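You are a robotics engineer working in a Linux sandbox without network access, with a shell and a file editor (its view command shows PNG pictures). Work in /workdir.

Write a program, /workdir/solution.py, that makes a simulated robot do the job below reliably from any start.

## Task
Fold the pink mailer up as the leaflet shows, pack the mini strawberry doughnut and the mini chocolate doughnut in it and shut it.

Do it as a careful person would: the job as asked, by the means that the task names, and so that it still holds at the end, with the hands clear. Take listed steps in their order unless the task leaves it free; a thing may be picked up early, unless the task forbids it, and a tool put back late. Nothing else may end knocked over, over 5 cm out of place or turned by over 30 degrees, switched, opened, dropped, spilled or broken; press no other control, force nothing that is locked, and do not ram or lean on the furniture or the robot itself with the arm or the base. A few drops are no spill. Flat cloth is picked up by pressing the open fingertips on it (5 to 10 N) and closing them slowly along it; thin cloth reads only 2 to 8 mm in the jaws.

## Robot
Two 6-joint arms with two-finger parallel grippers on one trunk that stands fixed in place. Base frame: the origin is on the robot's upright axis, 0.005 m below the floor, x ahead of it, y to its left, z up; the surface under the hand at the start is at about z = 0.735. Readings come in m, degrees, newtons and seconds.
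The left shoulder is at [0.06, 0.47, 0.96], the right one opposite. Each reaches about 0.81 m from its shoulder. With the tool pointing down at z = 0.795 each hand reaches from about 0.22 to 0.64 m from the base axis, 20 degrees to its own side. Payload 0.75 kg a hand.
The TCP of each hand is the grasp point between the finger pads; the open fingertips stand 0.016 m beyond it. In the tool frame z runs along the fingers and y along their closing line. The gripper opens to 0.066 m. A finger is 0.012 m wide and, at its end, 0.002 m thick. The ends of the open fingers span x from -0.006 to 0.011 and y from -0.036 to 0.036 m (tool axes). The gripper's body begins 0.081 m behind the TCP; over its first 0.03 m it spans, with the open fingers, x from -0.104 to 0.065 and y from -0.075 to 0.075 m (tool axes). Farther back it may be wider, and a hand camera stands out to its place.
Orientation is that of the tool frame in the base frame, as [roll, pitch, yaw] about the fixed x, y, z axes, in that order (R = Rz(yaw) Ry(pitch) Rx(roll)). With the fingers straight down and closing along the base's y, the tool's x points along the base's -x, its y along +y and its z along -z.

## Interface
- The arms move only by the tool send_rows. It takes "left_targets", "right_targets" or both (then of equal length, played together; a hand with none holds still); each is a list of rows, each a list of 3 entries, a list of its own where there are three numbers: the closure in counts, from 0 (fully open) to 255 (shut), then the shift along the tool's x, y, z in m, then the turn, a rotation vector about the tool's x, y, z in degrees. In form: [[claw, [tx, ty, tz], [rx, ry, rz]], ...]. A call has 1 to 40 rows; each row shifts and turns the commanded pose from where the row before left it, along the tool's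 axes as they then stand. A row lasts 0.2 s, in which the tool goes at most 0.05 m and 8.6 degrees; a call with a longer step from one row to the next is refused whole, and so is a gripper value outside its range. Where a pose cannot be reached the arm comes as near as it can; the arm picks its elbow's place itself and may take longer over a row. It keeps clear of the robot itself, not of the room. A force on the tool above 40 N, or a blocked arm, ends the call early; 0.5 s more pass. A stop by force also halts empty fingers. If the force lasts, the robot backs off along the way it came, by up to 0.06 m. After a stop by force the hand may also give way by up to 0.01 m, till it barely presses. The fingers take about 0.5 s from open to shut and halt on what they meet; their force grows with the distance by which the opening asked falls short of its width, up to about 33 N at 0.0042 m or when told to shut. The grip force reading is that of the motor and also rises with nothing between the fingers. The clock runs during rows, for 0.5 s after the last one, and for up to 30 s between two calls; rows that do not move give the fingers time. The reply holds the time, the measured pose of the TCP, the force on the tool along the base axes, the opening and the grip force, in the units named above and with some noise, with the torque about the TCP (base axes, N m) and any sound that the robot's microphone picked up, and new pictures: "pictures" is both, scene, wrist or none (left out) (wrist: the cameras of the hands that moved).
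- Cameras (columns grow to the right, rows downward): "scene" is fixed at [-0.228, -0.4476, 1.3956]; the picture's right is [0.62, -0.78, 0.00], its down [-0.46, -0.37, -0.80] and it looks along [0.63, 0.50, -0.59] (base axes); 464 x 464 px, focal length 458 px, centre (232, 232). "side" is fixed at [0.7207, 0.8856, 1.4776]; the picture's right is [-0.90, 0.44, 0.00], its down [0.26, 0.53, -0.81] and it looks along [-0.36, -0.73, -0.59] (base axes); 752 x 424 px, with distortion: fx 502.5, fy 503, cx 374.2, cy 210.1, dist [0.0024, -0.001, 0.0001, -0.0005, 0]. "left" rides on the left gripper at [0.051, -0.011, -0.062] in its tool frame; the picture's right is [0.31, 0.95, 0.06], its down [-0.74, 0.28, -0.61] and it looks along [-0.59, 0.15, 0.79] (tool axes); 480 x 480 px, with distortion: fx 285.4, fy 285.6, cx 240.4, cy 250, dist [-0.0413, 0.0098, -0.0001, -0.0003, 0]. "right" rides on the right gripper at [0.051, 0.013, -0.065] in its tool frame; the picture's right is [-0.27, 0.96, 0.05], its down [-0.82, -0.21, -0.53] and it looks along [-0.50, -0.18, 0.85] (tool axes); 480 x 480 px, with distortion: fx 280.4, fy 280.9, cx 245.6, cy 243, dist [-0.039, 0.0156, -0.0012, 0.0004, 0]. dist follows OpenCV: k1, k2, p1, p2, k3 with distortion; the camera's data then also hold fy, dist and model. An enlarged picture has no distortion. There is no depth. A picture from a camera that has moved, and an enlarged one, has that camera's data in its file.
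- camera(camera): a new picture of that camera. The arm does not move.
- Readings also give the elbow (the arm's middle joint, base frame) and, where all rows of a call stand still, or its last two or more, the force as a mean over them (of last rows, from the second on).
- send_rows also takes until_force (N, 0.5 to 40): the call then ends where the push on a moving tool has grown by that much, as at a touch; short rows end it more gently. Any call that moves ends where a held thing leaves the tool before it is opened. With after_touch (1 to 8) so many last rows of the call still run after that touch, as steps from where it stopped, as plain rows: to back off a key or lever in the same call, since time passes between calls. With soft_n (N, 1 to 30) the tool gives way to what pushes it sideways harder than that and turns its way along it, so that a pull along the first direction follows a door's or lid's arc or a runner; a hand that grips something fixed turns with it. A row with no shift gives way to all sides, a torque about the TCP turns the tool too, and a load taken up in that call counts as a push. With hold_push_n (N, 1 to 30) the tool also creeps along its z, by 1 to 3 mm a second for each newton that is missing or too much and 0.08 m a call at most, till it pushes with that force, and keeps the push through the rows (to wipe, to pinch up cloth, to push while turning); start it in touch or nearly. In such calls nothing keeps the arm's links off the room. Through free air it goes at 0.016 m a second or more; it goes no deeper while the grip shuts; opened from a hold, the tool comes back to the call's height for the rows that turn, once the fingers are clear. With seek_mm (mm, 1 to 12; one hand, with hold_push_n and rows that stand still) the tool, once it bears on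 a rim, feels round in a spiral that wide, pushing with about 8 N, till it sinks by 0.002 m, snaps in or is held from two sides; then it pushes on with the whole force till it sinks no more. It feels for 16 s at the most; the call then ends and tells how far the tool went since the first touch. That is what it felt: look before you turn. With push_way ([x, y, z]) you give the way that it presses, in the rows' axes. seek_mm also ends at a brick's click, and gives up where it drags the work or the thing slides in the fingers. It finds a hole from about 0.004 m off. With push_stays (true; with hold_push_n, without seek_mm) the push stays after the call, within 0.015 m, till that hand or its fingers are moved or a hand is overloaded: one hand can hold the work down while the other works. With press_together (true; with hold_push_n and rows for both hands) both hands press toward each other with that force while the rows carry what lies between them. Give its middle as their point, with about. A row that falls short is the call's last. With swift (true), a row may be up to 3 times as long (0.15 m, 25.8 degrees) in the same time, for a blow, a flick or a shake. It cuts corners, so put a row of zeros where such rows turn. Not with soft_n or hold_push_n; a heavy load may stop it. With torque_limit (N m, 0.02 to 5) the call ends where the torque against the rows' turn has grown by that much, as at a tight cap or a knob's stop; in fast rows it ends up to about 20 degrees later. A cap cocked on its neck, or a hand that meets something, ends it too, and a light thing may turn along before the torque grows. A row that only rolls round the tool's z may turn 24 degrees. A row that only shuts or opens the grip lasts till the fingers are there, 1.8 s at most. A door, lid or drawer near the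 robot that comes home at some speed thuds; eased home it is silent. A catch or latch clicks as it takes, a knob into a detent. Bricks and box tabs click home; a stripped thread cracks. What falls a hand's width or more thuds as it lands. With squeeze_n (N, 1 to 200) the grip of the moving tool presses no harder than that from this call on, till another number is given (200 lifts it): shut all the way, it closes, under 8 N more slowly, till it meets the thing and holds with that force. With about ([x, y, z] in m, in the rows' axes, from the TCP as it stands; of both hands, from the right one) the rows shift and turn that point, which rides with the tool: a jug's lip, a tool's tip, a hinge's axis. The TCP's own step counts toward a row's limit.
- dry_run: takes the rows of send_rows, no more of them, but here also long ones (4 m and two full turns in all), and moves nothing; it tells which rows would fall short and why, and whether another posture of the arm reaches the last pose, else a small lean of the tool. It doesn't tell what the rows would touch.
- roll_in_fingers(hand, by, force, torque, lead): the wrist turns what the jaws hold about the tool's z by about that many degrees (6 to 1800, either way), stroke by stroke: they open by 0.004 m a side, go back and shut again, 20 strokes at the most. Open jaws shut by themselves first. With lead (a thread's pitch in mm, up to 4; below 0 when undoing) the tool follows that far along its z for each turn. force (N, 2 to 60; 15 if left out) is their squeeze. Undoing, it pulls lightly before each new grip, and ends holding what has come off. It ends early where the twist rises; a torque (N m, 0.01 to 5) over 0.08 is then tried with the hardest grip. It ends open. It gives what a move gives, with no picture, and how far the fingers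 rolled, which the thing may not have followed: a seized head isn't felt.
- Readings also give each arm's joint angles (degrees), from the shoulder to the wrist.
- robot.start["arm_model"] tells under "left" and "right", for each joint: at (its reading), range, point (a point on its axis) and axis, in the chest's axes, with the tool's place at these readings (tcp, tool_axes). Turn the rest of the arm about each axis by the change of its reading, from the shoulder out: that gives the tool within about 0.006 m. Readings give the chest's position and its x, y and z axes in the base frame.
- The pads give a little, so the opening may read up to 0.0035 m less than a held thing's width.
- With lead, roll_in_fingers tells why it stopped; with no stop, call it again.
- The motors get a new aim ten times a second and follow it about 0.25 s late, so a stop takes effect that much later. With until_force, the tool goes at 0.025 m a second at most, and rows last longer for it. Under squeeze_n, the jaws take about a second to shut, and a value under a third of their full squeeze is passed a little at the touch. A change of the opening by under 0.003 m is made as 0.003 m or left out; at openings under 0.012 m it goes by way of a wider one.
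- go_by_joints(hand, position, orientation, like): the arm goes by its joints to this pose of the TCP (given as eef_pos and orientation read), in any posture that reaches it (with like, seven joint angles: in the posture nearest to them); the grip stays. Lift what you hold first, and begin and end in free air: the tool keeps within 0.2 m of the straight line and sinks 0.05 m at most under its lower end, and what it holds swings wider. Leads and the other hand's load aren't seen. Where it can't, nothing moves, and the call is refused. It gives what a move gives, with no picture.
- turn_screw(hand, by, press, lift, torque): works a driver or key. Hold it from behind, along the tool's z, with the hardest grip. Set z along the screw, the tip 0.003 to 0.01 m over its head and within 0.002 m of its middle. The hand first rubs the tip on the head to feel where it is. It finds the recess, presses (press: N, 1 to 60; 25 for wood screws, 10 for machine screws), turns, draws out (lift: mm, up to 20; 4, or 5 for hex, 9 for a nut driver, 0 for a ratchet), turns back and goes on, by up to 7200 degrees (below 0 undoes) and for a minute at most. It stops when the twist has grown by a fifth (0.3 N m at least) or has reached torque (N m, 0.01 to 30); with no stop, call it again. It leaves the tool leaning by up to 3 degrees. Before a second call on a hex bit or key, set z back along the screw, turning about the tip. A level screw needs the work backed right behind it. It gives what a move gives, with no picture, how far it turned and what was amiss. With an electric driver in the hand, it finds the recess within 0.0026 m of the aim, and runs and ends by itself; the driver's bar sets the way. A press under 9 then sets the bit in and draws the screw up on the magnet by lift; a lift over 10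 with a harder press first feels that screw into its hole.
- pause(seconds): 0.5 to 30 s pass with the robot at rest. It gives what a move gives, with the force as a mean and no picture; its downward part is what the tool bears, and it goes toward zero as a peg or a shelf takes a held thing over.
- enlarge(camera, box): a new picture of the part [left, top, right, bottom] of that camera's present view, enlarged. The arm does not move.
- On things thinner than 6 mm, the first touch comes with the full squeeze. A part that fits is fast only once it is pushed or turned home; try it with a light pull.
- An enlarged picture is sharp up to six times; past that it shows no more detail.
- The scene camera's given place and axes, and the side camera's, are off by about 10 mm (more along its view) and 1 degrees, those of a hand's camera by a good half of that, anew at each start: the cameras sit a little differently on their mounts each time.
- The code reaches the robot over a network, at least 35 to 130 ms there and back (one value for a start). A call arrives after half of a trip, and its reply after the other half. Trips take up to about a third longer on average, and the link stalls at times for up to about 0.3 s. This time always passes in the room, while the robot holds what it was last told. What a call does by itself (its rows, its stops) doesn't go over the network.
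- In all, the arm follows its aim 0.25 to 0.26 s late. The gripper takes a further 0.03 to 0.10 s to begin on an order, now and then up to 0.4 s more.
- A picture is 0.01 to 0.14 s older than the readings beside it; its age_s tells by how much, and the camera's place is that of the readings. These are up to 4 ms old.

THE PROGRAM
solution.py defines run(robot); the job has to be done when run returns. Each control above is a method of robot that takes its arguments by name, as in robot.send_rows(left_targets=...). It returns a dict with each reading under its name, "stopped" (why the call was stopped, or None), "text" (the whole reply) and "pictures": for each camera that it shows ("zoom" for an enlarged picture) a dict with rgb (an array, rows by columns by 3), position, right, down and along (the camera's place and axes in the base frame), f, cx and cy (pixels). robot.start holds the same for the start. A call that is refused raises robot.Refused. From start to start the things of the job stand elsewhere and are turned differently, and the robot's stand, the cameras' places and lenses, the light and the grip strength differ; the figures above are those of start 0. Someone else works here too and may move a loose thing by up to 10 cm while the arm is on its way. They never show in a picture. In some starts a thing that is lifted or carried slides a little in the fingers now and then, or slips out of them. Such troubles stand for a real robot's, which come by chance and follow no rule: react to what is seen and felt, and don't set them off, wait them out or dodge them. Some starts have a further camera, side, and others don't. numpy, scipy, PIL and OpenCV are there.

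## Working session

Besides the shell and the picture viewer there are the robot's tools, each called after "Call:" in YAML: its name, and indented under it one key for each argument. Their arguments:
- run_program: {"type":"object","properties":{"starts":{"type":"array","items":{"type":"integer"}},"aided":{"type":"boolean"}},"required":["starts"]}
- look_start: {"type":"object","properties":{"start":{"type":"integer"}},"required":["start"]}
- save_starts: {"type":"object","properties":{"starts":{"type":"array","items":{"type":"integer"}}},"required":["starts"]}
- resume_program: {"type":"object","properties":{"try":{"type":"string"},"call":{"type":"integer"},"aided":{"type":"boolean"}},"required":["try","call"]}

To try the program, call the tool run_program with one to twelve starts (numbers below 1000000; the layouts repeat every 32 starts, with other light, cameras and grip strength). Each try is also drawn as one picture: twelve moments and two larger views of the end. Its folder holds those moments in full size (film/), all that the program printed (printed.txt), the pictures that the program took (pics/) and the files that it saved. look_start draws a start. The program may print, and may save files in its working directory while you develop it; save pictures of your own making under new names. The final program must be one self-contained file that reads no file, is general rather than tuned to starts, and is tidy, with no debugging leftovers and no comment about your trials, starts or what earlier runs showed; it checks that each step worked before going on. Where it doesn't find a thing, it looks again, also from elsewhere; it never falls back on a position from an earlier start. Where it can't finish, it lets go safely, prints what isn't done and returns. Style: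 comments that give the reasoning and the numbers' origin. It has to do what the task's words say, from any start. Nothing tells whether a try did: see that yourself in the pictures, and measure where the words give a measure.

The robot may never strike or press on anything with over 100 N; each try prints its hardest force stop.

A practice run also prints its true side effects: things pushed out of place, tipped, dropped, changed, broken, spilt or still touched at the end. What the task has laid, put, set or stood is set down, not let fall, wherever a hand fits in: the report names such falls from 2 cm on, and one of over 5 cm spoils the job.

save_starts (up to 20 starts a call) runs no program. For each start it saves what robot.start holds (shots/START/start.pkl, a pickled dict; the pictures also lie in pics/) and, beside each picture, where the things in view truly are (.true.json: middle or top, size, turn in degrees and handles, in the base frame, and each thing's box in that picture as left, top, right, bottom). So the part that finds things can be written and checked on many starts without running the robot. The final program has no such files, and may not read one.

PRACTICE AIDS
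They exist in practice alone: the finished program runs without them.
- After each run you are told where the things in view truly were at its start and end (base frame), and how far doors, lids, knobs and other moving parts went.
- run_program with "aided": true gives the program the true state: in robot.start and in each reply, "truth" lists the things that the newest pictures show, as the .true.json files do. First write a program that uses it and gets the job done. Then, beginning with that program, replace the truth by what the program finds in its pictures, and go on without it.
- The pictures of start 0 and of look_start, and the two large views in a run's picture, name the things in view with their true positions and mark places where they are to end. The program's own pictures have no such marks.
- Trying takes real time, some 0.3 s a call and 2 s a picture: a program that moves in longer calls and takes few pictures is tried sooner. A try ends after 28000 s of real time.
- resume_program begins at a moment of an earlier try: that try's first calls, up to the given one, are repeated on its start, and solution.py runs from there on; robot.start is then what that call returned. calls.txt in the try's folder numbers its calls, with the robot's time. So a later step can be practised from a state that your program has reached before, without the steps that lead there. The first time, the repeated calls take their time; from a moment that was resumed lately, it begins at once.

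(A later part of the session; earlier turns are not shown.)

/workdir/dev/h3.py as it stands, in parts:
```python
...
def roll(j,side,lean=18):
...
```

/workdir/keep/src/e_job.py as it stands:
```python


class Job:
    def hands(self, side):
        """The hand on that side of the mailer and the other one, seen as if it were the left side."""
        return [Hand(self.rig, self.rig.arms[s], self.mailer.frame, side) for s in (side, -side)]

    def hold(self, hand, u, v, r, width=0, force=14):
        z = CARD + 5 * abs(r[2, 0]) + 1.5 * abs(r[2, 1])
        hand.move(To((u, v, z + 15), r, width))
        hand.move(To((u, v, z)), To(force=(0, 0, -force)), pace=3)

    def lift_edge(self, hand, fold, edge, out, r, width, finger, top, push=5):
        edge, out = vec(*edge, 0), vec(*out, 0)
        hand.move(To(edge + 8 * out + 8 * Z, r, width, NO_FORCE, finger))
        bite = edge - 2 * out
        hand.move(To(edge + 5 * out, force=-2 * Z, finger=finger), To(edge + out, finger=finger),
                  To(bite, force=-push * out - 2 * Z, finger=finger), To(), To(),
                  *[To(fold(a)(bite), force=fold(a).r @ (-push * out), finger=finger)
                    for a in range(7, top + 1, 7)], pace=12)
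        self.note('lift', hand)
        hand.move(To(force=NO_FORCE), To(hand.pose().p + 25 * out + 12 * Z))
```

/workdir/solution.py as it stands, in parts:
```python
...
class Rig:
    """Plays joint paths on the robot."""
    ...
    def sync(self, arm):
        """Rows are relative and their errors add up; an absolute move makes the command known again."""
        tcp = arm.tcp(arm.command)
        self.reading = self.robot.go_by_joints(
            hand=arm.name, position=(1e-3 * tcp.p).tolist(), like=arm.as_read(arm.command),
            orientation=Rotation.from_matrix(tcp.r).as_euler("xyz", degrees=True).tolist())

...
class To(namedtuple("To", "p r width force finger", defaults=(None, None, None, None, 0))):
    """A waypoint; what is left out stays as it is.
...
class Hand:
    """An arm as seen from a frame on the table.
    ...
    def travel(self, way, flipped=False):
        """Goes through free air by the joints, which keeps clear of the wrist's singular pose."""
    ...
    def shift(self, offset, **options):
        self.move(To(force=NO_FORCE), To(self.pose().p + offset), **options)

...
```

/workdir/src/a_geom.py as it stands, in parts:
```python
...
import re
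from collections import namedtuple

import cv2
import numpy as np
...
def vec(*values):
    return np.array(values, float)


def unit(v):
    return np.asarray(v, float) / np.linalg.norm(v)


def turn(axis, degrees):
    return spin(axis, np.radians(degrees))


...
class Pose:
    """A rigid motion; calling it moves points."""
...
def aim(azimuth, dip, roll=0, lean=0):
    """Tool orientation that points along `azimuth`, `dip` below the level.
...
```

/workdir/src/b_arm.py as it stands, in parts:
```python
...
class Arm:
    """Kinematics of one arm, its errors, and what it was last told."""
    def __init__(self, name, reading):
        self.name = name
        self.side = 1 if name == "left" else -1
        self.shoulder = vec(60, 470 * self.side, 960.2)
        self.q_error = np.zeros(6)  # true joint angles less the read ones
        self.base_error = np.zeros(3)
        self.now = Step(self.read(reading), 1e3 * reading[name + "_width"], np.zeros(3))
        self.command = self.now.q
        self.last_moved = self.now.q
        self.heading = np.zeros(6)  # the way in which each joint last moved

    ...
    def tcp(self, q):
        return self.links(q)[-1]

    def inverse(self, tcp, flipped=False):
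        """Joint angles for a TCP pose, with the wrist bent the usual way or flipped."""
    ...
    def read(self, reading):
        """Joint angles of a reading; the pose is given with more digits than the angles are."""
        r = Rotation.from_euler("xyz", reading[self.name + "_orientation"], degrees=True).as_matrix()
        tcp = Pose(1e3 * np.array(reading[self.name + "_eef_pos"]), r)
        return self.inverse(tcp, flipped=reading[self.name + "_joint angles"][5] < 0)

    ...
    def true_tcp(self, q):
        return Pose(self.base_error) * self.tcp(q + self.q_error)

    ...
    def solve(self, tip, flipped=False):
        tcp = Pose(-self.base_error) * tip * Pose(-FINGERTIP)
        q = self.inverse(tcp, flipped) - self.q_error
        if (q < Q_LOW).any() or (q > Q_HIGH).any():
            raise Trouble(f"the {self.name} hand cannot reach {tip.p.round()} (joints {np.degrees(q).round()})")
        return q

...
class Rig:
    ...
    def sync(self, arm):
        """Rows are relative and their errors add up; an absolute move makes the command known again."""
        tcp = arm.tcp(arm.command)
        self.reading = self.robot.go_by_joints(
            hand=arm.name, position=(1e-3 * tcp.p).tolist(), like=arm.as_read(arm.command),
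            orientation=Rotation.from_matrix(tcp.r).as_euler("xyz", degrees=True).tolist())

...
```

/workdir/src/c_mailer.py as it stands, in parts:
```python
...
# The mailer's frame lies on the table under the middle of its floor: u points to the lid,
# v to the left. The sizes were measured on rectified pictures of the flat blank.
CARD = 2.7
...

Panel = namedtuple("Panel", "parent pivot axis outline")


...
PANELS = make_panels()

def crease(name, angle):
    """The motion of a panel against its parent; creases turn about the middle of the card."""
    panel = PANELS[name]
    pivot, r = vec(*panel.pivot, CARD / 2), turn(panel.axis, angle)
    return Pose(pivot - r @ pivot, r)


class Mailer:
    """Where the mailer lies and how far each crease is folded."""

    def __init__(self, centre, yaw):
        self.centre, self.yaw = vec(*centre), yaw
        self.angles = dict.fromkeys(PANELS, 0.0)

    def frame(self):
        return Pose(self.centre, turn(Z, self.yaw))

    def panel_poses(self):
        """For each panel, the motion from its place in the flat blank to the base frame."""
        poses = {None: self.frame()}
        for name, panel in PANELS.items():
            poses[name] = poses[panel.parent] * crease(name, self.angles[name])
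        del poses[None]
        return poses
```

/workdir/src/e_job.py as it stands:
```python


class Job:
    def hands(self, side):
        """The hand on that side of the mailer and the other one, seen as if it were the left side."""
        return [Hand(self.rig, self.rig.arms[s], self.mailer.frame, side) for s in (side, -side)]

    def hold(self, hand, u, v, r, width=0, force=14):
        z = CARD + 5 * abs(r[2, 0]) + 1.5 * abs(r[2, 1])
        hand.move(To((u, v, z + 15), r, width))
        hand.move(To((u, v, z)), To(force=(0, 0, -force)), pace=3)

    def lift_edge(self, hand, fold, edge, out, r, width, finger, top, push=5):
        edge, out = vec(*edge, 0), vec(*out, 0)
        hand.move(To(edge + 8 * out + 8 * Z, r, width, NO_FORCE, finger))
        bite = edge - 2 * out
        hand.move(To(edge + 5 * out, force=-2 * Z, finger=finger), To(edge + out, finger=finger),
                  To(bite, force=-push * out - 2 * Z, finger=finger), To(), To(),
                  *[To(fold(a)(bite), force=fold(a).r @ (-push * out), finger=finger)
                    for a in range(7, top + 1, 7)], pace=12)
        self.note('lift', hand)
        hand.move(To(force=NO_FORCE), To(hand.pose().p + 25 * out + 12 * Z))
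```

View /workdir/pics/top.png

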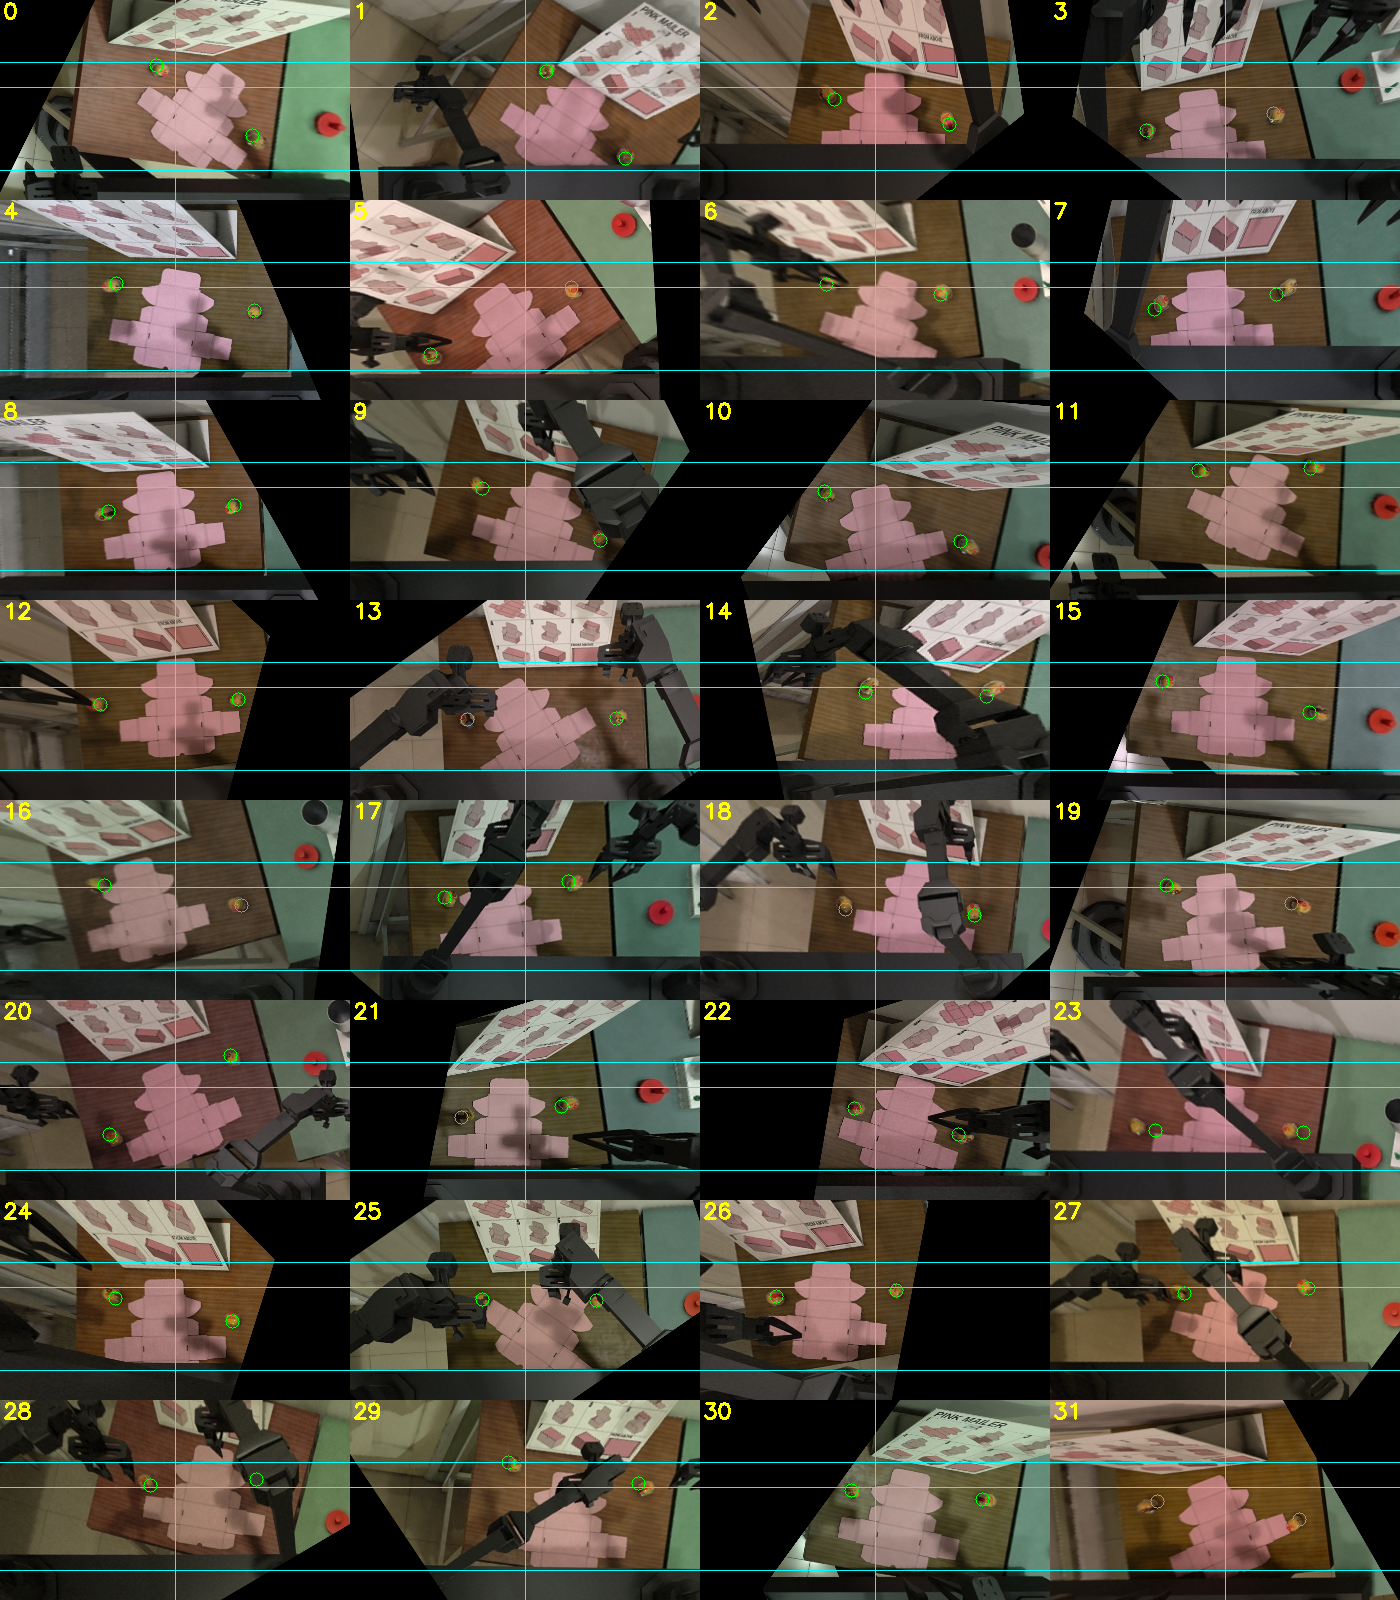

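```bash
cd /workdir
cat > src/d_sight.py <<'E'


# ---------------------------------------------------------------- seeing

DARK = 48  # the robot is darker than this in every channel


def small_motion(six):
    return Pose(six[:3], cv2.Rodrigues(np.radians(six[3:]))[0])


def sample(image, pixels, outside=0.0):
    """The image's values at an array (1-D or 2-D) of pixel positions."""
    grid = np.asarray(pixels, np.float32)
    values = cv2.remap(image, grid.reshape(-1, grid.shape[-2], 2), None, cv2.INTER_LINEAR, borderValue=outside)
    return values.reshape(grid.shape[:-1] + image.shape[2:])


class View:
    """One picture of a hand camera."""

    def __init__(self, arm, reply):
        picture = reply["pictures"][arm.name]
        self.arm, self.q = arm, arm.read(reply)
        axes = np.column_stack([picture[k] for k in ("right", "down", "along")])
        self.mount = arm.tcp(self.q).inverse() * Pose(1e3 * np.array(picture["position"]), axes)
        self.nudge = np.zeros(6)  # lets the view be matched on its own while the arm's errors are unknown
        self.focal = vec(picture["f"], picture.get("fy", picture["f"]))
        self.centre = vec(picture["cx"], picture["cy"]) - 0.5
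        self.distortion = picture.get("dist", np.zeros(5))[:4]
        self.rgb = cv2.GaussianBlur(picture["rgb"].astype(np.float32), (0, 0), 0.8) + 4
        # Cut edges of the card are dark too, but thinner than any part of the robot.
        dark = cv2.morphologyEx((self.rgb.max(2) < DARK).astype(np.uint8), cv2.MORPH_OPEN, np.ones((5, 5)))
        self.open = 1 - cv2.dilate(dark, np.ones((5, 5))).astype(np.float32)
        red, green, blue = self.rgb.transpose(2, 0, 1)
        # Pink lacks green; so do red tables, but these are much darker in blue.
        tinted = (red * blue > 1.1 * green**2) & (red > 1.1 * green) & (red > 70)
        level = np.percentile(blue[tinted], 95) if tinted.any() else 0
        self.pink = (tinted & (blue > 0.62 * level)).astype(np.float32)

    def pose(self):
        return self.arm.true_tcp(self.q) * self.mount * small_motion(self.arm.camera_error + self.nudge)

    def project(self, points):
        return self.pixels(self.pose().inverse()(points))

    def pixels(self, seen):
        """Pixel positions of points given in the camera's axes."""
        k1, k2, p1, p2 = self.distortion
        x, y = (np.clip(seen[..., i] / np.maximum(seen[..., 2], 1), -20, 20) for i in (0, 1))
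        rr = np.minimum(x * x + y * y, 3)
        gain = 1 + k1 * rr + k2 * rr * rr + 2 * (p1 * y + p2 * x)
        return np.stack([x * gain + p2 * rr, y * gain + p1 * rr], -1) * self.focal + self.centre


def edge_samples():
    """Points every 4 mm along the panels' outlines: their panel, place and outward direction."""
    rows = []
    for k, panel in enumerate(PANELS.values()):
        corners = np.array(panel.outline, np.float32)
        sense = np.sign(cv2.contourArea(corners, oriented=True))
        for a, b in zip(corners, np.roll(corners, -1, 0)):
            count, (du, dv) = int(np.linalg.norm(b - a) / 4), sense * unit(b - a)
            rows += [(k, *(a + (b - a) * (i + 0.5) / count), 0, dv, -du, 0) for i in range(count)]
    rows = np.array(rows)
    return rows[:, 0].astype(int), rows[:, 1:4], rows[:, 4:]


def panel_chart():
    """For each square millimetre of the flat blank, the number of its panel."""
    chart = np.full((600, 600), -1, np.int32)
    for k, panel in enumerate(PANELS.values()):
        cv2.fillPoly(chart, [np.rint(np.array(panel.outline) + 300).astype(np.int32)], k)
    return chart.T


EDGE_PANEL, EDGE_POINT, EDGE_OUT = edge_samples()
CHART = panel_chart()
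Edges = namedtuple("Edges", "panel point pixel normal")


def panels_seen(mailer, view):
    """The panels' turns and shifts in the camera's axes, as arrays."""
    camera = view.pose().inverse()
    poses = mailer.panel_poses().values()
    return camera.r @ np.array([pose.r for pose in poses]), camera([pose.p for pose in poses])


def placed(turns, shifts, panel, point):
    return np.einsum("nij,nj->ni", turns[panel], point) + shifts[panel]


def first_hit(turns, eyes, faces, rays):
    """The number of the panel that each ray meets first, or -1."""
    local = rays @ turns
    depth = (faces - eyes[:, 2])[:, None] / (local[..., 2] + 1e-9)
    cell = np.clip(eyes[:, None, :2] + depth[..., None] * local[..., :2] + 300.5, 0, 599).astype(int)
    met = (CHART[cell[..., 0], cell[..., 1]] == np.arange(len(turns))[:, None]) & (depth > 0)
    return np.where(met.any(0), np.where(met, depth, np.inf).argmin(0), -1)


def expected_edges(mailer, view, inner):
    """The mailer's outline as it should show in the view; with `inner`, also edges before other panels."""
    turns, shifts = panels_seen(mailer, view)
    eyes = -np.einsum("nji,nj->ni", turns, shifts)
    faces = CARD * (eyes[:, 2] > CARD / 2)
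    point = EDGE_POINT + faces[EDGE_PANEL, None] * Z
    seen = placed(turns, shifts, EDGE_PANEL, point)
    pixel = view.pixels(seen)
    along, out = (view.pixels(placed(turns, shifts, EDGE_PANEL, point + step)) - pixel
                  for step in (np.cross(Z, EDGE_OUT), EDGE_OUT))
    normal = along[:, ::-1] * (1, -1) / (np.linalg.norm(along, axis=1)[:, None] + 1e-9)
    normal *= np.sign((normal * out).sum(1))[:, None]
    rays, aside = seen / np.maximum(seen[:, 2:], 1), np.pad(normal / view.focal, ((0, 0), (0, 1)))
    shows = first_hit(turns, eyes, faces, rays - 3 * aside) == EDGE_PANEL
    beyond = first_hit(turns, eyes, faces, rays + 4 * aside)
    flush = np.abs((turns[beyond, :, 2] * turns[EDGE_PANEL, :, 2]).sum(1)) > 0.9
    shows &= (beyond < 0) | (inner & ~flush)
    shows &= (seen[:, 2] > 40) & (sample(view.open, pixel) > 0.99)
    return Edges(EDGE_PANEL[shows], point[shows], pixel[shows], normal[shows])


def find_edges(view, edges, reach):
    """How far (px) along its normal each edge is found from where it was expected; nan if it is not."""
    if not len(edges.panel):
        return np.zeros(0)
    step = 0.25 if reach < 6 else 1.0
    offsets = np.arange(-reach - 3, reach + 3.01, step)
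    line = edges.pixel[:, None] + edges.normal[:, None] * offsets[:, None]
    if reach < 6:
        rgb = sample(view.rgb, line)
        slope = np.linalg.norm(gaussian_filter1d(rgb, 0.7 / step, axis=1, order=1), axis=2) / step
        strength = slope / (np.linalg.norm(rgb, axis=2).max(1)[:, None] + 1)
        begins = sample(view.pink, line - 2.5 * edges.normal[:, None]) > 0.3
    else:
        strength = -gaussian_filter1d(sample(view.pink, line), 2, axis=1, order=1) / 3
        begins = True
    peak = (strength >= np.roll(strength, 1, 1)) & (strength >= np.roll(strength, -1, 1)) & (strength > 0.03)
    merit = strength * (1 - 0.4 * np.abs(offsets) / reach) * (peak & begins & (np.abs(offsets) <= reach))
    found = offsets[merit.argmax(1)]
    good = merit.max(1) > 0
    for beside in (-3, 3):
        good &= sample(view.open, edges.pixel + edges.normal * (found + beside)[:, None]) > 0.99
    return np.where(good, found, np.nan)


def match(mailer, view, reach):
    """The edges that are found, with the pixels at which they are."""
    edges = expected_edges(mailer, view, inner=reach < 6)
    found = find_edges(view, edges, reach)
    edges = edges._replace(pixel=edges.pixel + edges.normal * found[:, None])
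    return Edges(*(column[np.isfinite(found)] for column in edges))


def misfit(mailer, view, edges):
    seen = placed(*panels_seen(mailer, view), edges.panel, edges.point)
    return ((view.pixels(seen) - edges.pixel) * edges.normal).sum(1)


def support(mailer, views):
    """The share of the expected outline that is found where it should be."""
    found = np.concatenate([find_edges(view, expected_edges(mailer, view, False), 2) for view in views])
    return np.isfinite(found).sum() / (len(found) + 10)


class Unknown:
    """An entry of an array or a dict that a fit may change, and by about how much."""

    def __init__(self, holder, key, spread):
        self.holder, self.key, self.spread, self.expected = holder, key, spread, holder[key]

    def add(self, change):
        self.holder[self.key] += change * self.spread

    def stray(self):
        return (self.holder[self.key] - self.expected) / self.spread


def unknowns(array, *spreads):
    return [Unknown(array, i, spread) for i, spread in enumerate(spreads) if spread]


def adjust(mailer, matches, free, noise, rounds=3):
    """Robust Gauss-Newton steps that lay the model on the matched edges; `noise` is in pixels."""
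    def errors():
        return np.concatenate([misfit(mailer, view, edges) for view, edges in matches.items()]) / noise

    for _ in range(rounds):
        error, columns = errors(), []
        for unknown in free:
            unknown.add(1e-3)
            columns.append((errors() - error) / 1e-3)
            unknown.add(-1e-3)
        slopes, stray = np.array(columns), vec(*[unknown.stray() for unknown in free])
        change = np.zeros(len(free))
        for _ in range(8):
            # Neighbouring samples err alike, so each counts for a fifth.
            weighted = slopes * 0.2 / (1 + (error + change @ slopes)**2)
            change = -np.linalg.solve(weighted @ slopes.T + np.eye(len(free)), weighted @ error + stray)
        for unknown, amount in zip(free, change):
            unknown.add(amount)


def fit(mailer, views, free, reaches):
    """Matches and adjusts in turn, each time looking less far from the model's edges."""
    for reach in reaches:
        matches = {view: match(mailer, view, reach) for view in views}
        adjust(mailer, matches, free, reach / 5, rounds=1)
    return matches


def overlap(mailer, views):
    """How many more pink pixels than others the model covers (at a quarter of the resolution)."""
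    poses = mailer.panel_poses()
    corners = [poses[name](np.pad(panel.outline, ((0, 0), (0, 1)))) for name, panel in PANELS.items()]
    ends, corners, total = np.cumsum([len(c) for c in corners])[:-1], np.vstack(corners), 0.0
    for view in views:
        evidence = (2 * view.pink[::4, ::4] - 1) * view.open[::4, ::4]
        covered = np.zeros(evidence.shape, np.uint8)
        for polygon in np.split((4 * view.project(corners)).astype(np.int32), ends):
            cv2.fillPoly(covered, [polygon], 1, shift=4)
        total += (evidence * covered).sum()
    return total


def climb(mailer, views, free):
    """Changes one unknown at a time, in ever smaller steps, as long as the overlap grows."""
    best = overlap(mailer, views)
    for step in (1, 0.5, 0.25, 0.12):
        before = -np.inf
        while best > before:
            before = best
            for unknown in free:
                for change in (step, -step):
                    unknown.add(change)
                    score = overlap(mailer, views)
                    if score > best + 2:
                        best = score
                        break
                    unknown.add(-change)
    return best
E
python3 - <<'E'
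import re
p='/workdir/src/c_mailer.py'; s=open(p).read()
s=s.replace('''    def __init__(self, centre, yaw):
        self.centre, self.yaw = vec(*centre), yaw
        self.angles = dict.fromkeys(PANELS, 0.0)

    def frame(self):
        return Pose(self.centre, turn(Z, self.yaw))
''','''    def __init__(self, place):
        self.place = vec(*place)  # x, y, z and yaw
        self.angles = dict.fromkeys(PANELS, 0.0)

    def frame(self):
        return frame_at(self.place)
''').replace('''def crease(name, angle):''','''@lru_cache(256)
def crease(name, angle):''').replace('''class Mailer:''','''def frame_at(place):
    return Pose(vec(*place[:3]), turn(Z, place[3]))


class Mailer:''')
open(p,'w').write(s)
p='/workdir/src/a_geom.py'; s=open(p).read()
s=s.replace('from collections import namedtuple\n','from collections import namedtuple\nfrom functools import lru_cache\n')
open(p,'w').write(s)
p='/workdir/src/b_arm.py'; s=open(p).read()
s=s.replace('''        self.base_error = np.zeros(3)
''','''        self.base_error = np.zeros(3)
        self.camera_error = np.zeros(6)
''')
open(p,'w').write(s)
E
cat > dev/env.py <<'E'
import sys,glob,pickle,time,json
for f in sorted(glob.glob('/workdir/src/[a-y]_*.py')): exec(compile(open(f).read(),f,'exec'))
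np.set_printoptions(suppress=True,linewidth=200,precision=2)
def draw(m,v,sc=1,inner=True):
    im=cv2.resize(np.clip(v.rgb*1.2,0,255).astype('u1'),None,fx=sc,fy=sc); e=expected_edges(m,v,inner); f=find_edges(v,e,2)
    for p,k in zip(e.pixel,f): cv2.circle(im,tuple(((p+.5)*sc).astype(int).tolist()),1,(0,255,0) if np.isfinite(k) else (0,80,255),-1)
    return im
def show(ims,cols=4,size=None,out='/workdir/pics/m.png'):
    if size: ims=[cv2.resize(i,(size,size*i.shape[0]//i.shape[1]),interpolation=cv2.INTER_AREA) for i in ims]
    ims=list(ims)+[ims[0]*0]*(-len(ims)%cols); cv2.imwrite(out,np.vstack([np.hstack(ims[i:i+cols]) for i in range(0,len(ims),cols)])[...,::-1])
E
cat > /tmp/a.py <<'E'
exec(open('/workdir/dev/env.py').read())
L=pickle.load(open('dev/layouts.pkl','rb')); print([ (s,t['leaflet']) for s,t in L.items() if 'leaflet' in t][:2], sum('leaflet' in t for t in L.values()))
for run in('006_start12','006_start15'):
    st,log=pickle.load(open(f'runs/{run}/cal.pkl','rb')); A={h:Arm(h,st) for h in('left','right')}
    V=[View(A[h],r) for h,q0,q,r in log if h in r['pictures']]; print(len(V))
    t=[t for t in st['truth'] if t['name']=='pink mailer'][0]; print(t)
    m=Mailer((300,0,730,0)); t0=time.time(); print(climb(m,V[::len(V)//4],unknowns(m.place,60,60,0,20)),m.place,time.time()-t0)
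    M={}
    for v in V:
        mm=fit(m,[v],unknowns(v.nudge,15,15,15,4,4,4),(45,35,25,15,8,4,3)); s=support(m,[v]); print('%d/%.2f'%(len(mm[v].panel),s),end=' ')
        if s>.7: M.update(mm)
        v.nudge[:]=0
    print(time.time()-t0)
    free=unknowns(m.place,30,30,15,10)
    for a in A.values(): free+=unknowns(a.q_error,*np.radians([.7,.7,.7,2,1,1.5]))+unknowns(a.base_error,3,3,3)+unknowns(a.camera_error,5,5,9,.6,.6,.6)
    for n in(10,2,.5): adjust(m,M,free,n,2)
    print(m.place,time.time()-t0,[round(1.48*np.median(abs(misfit(m,v,e))),2) for v,e in M.items()])
    for a in A.values(): print(np.degrees(a.q_error),a.base_error,a.camera_error)
show([draw(m,v) for v in V[::len(V)//8][:8]],4,400)
E
python3 /tmp/a.py | sed 's/np.float64//g'
```

```text
[(1, {'name': 'leaflet', 'centre': [0.557, -0.368, 0.867], 'size': [0.42, 0.193, 0.265], 'yaw': -122.0, 'tilt': 0, 'foot_top_z': [0.735, 1.0], 'box': [238, 30, 361, 169]}), (5, {'name': 'leaflet', 'centre': [0.612, 0.282, 0.86], 'size': [0.42, 0.193, 0.265], 'yaw': -53.0, 'tilt': 0, 'foot_top_z': [0.727, 0.992], 'box': [419, 125, 549, 266]})] 5
48
{'name': 'pink mailer', 'centre': [0.35, -0.019, 0.722], 'size': [0.186, 0.095, 0.003], 'yaw': -85.0, 'tilt': 0, 'foot_top_z': [0.72, 0.723]}
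24335.0 [360. -15. 730.   0.] 0.05596733093261719
283/0.95 259/0.93 230/0.94 317/0.94 161/0.88 114/0.84 224/0.94 294/0.95 293/0.92 298/0.94 239/0.95 195/0.95 92/0.88 107/0.88 266/0.94 268/0.93 249/0.93 122/0.88 141/0.91 202/0.91 145/0.90 237/0.94 297/0.95 92/0.83 195/0.90 171/0.83 69/0.80 194/0.91 167/0.92 184/0.92 78/0.84 182/0.86 313/0.95 208/0.92 143/0.90 164/0.92 234/0.93 132/0.87 233/0.92 64/0.86 174/0.90 87/0.88 198/0.93 186/0.89 315/0.95 226/0.93 201/0.92 267/0.95 1.788545846939087
[349.05 -18.74 721.21   4.97] 4.079665899276733 [(0.25), (0.27), (0.29), (0.25), (0.41), (0.36), (0.27), (0.3), (0.26), (0.3), (0.2), (0.36), (0.64), (0.45), (0.39), (0.34), (0.24), (0.29), (0.4), (0.23), (0.27), (0.3), (0.4), (0.52), (0.46), (0.27), (0.45), (0.59), (0.27), (0.27), (0.48), (0.71), (0.42), (0.45), (0.46), (0.68), (0.2), (0.75), (0.49), (1.41), (0.33), (0.76), (0.4), (0.48), (0.36), (0.4), (0.46), (0.49)]
[ 1.04 -0.38  0.4  -2.94  0.81  0.33] [1.15 2.11 0.65] [-2.07  0.08 -4.1   0.37  0.45  0.33]
[-0.07  0.2  -0.4   0.73 -0.07  1.23] [-1.04 -2.07 -0.29] [ -5.     2.98 -11.2   -0.1   -0.25   0.41]
48
{'name': 'pink mailer', 'centre': [0.348, -0.014, 0.739], 'size': [0.186, 0.095, 0.003], 'yaw': -94.0, 'tilt': 0, 'foot_top_z': [0.738, 0.741]}
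20254.0 [352.2 -15.  730.   -2.6] 0.06126594543457031
337/0.95 229/0.87 250/0.89 241/0.94 313/0.95 235/0.91 122/0.84 195/0.86 183/0.92 307/0.92 287/0.92 332/0.94 293/0.93 181/0.89 195/0.93 134/0.92 136/0.89 196/0.92 308/0.95 218/0.89 154/0.92 89/0.86 281/0.95 145/0.89 227/0.86 147/0.88 196/0.90 192/0.85 214/0.93 190/0.90 213/0.80 56/0.73 186/0.93 150/0.87 198/0.94 210/0.95 208/0.95 272/0.91 167/0.88 203/0.95 162/0.87 149/0.91 217/0.92 131/0.87 209/0.89 189/0.90 202/0.90 259/0.94 1.738950490951538
[349.29 -13.63 738.5   -4.04] 4.0229973793029785 [(0.24), (0.28), (0.3), (0.16), (0.24), (0.45), (0.35), (0.49), (0.32), (0.35), (0.3), (0.28), (0.44), (0.79), (0.24), (0.53), (0.77), (0.63), (1.06), (0.3), (0.68), (0.63), (0.32), (0.53), (0.33), (0.66), (0.36), (0.52), (0.29), (0.29), (0.36), (0.54), (0.32), (0.22), (0.32), (0.48), (0.26), (0.29), (0.36), (0.37), (0.29), (0.33), (0.22), (0.51), (0.33), (0.33), (0.22), (0.34)]
[-0.51 -0.05 -0.32  0.6  -0.63  1.  ] [-1.11  0.88 -1.  ] [-3.27 -1.64 -5.16  0.27 -0.32  0.13]
[-0.5  -0.24  0.48  1.18 -0.31  0.69] [ 1.18 -0.9   0.64] [ 0.24 -1.14  1.48  0.09 -0.06 -0.02]
```

```bash
cd /workdir && git init -q . 2>/dev/null; cat > .gitignore <<'E'
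runs
shots
pics
start0
keep
E
git add -A >/dev/null 2>&1; git -c user.name=a -c user.email=a@b commit -qm base; git log --oneline | head -2
mv src/e_job.py keep/e_job_old.py
cat > src/e_find.py <<'E'


# ---------------------------------------------------------------- finding the things

def pinkest_point(views, table):
    """The middle of the largest pink area on the table."""
    grid = table_grid((400, 0, table), (320, 600), 10)
    pink = cv2.GaussianBlur(from_above(views, grid, lambda view: view.pink), (0, 0), 7)
    return grid.reshape(-1, 3)[pink.argmax()]


def table_grid(centre, half, cell):
    xs, ys = (np.arange(-h, h + cell / 2, cell) for h in half)
    return np.stack(np.meshgrid(xs, ys, [0.0], indexing="ij"), -1)[:, :, 0] + centre


def from_above(views, grid, measure):
    """The mean over the views of an image that is made of each, at the grid's points; 0 where none sees them."""
    total, weight = 0, 1e-3
    for view in views:
        pixels = view.project(grid)
        shows = sample(view.open, pixels) > 0.99
        total, weight = total + shows * sample(measure(view), pixels), weight + shows
    return (total / weight).astype(np.float32)


def find_blank(views, table):
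    """The flat blank, to a centimetre or two."""
    middle, tries = pinkest_point(views, table), []
    for yaw in range(-150, 181, 30):
        mailer = Mailer((*middle - turn(Z, yaw) @ BLANK_MIDDLE, yaw))
        tries.append((climb(mailer, views, unknowns(mailer.place, 30, 30, 0, 12)), mailer))
    return max(tries, key=lambda t: t[0])[1]


def calibrate(mailer, matches):
    """Finds the arms' errors and the blank's place from matched views of it.

    The spreads follow the robot's description: the hands lie some mm and 2 to 6 degrees from
    where they are read, their cameras about 5 mm and half a degree from where they are given.
    """
    free = unknowns(mailer.place, 30, 30, 15, 10)
    for arm in dict.fromkeys(view.arm for view in matches):
        for errors, spreads in ((arm.q_error, np.radians([0.7, 0.7, 0.7, 2, 1, 2])), (arm.base_error, (3, 3, 3)),
                                (arm.camera_error, (4, 4, 8, 0.4, 0.4, 0.4))):
            errors[:] = 0
            free += unknowns(errors, *spreads)
    for noise in (10, 2, 0.5):
        adjust(mailer, matches, free, noise, rounds=2)
E
python3 - <<'E'
p='/workdir/src/c_mailer.py'; s=open(p).read()
s=s.replace('''
Panel = namedtuple''','''BLANK_MIDDLE = vec(50, 0, 0)  # its centre of area

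Panel = namedtuple''')
open(p,'w').write(s)
E
cat > /tmp/x.py <<'E'
import pickle
TABLE=730
CAMERA=vec(49,0,-80); SIGHT=vec(-.42,0,.9)
SIGHTS=[((0,60),-90,100,330,0),((0,0),-40,85,330,0),((0,100),0,100,260,0),((60,60),-90,85,250,-90),((40,0),-90,55,300,-90),
 ((30,0),-90,65,330,0),((0,-80),-90,75,260,0),((0,40),-120,75,280,0),((-30,30),-80,60,300,90),((-20,20),-85,30,380,90),((40,0),-95,30,380,-90)]
def run(robot):
    rig=Rig(robot); D=dict(start=robot.start,survey=[],cal=[],nut=[]); f=open('log.txt','w')
    def shot(h,k):
        r=robot.camera(camera=h.arm.name); D[k].append((h.arm.side,{**rig.reading,**r})); return View(h.arm,D[k][-1][1])
    H=[Hand(rig,rig.arms[s],lambda:Pose((0,0,TABLE)),s) for s in(1,-1)]; V=[]
    for h in H: rig.sync(h.arm); h.travel(To((300,260,290),aim(0,90),66))
    for h in H: V.append(shot(h,'survey'))
    for h in H:
        h.travel(To((330,200,290),aim(-50,90))); V.append(shot(h,'survey'))
        h.travel(To((330,400,290),aim(-30,90))); V.append(shot(h,'survey'))
    m=find_blank(V,TABLE); print(m.place,file=f); mid=m.frame()(BLANK_MIDDLE)
    T={t['name']:t for s,r in D['survey'] for t in r['truth']}
    for h0 in H:
        h=Hand(rig,h0.arm,lambda:Pose(mid),h0.arm.side)
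        for t,az,dip,dist,roll in SIGHTS:
            r=aim(az,dip,roll)
            try: h.travel(To(vec(*t,0)-r@(CAMERA+dist*SIGHT),r),dip<45)
            except Trouble as e: print(e,file=f); continue
            shot(h,'cal')
        h0.travel(To((330,330,250),aim(-60,80)))
        p=max([1e3*np.array(t['centre'])*(1,h.arm.side,0) for n,t in T.items() if 'mini' in n],key=lambda p:p[1])
        for r,z in((aim(0,90),100),(aim(-90,90),100),(aim(-45,90),55)):
            try: h0.travel(To(p+z*Z,r)); shot(h0,'nut')
            except Trouble as e: print(e,file=f)
        h0.shift((0,0,100),pace=25); h0.travel(To((330,400,290),aim(-30,90)))
    pickle.dump(D,open('cal.pkl','wb'))
E
cat src/[a-y]_*.py /tmp/x.py > solution.py
```

```text
bash: git: command not found
bash: git: command not found
```

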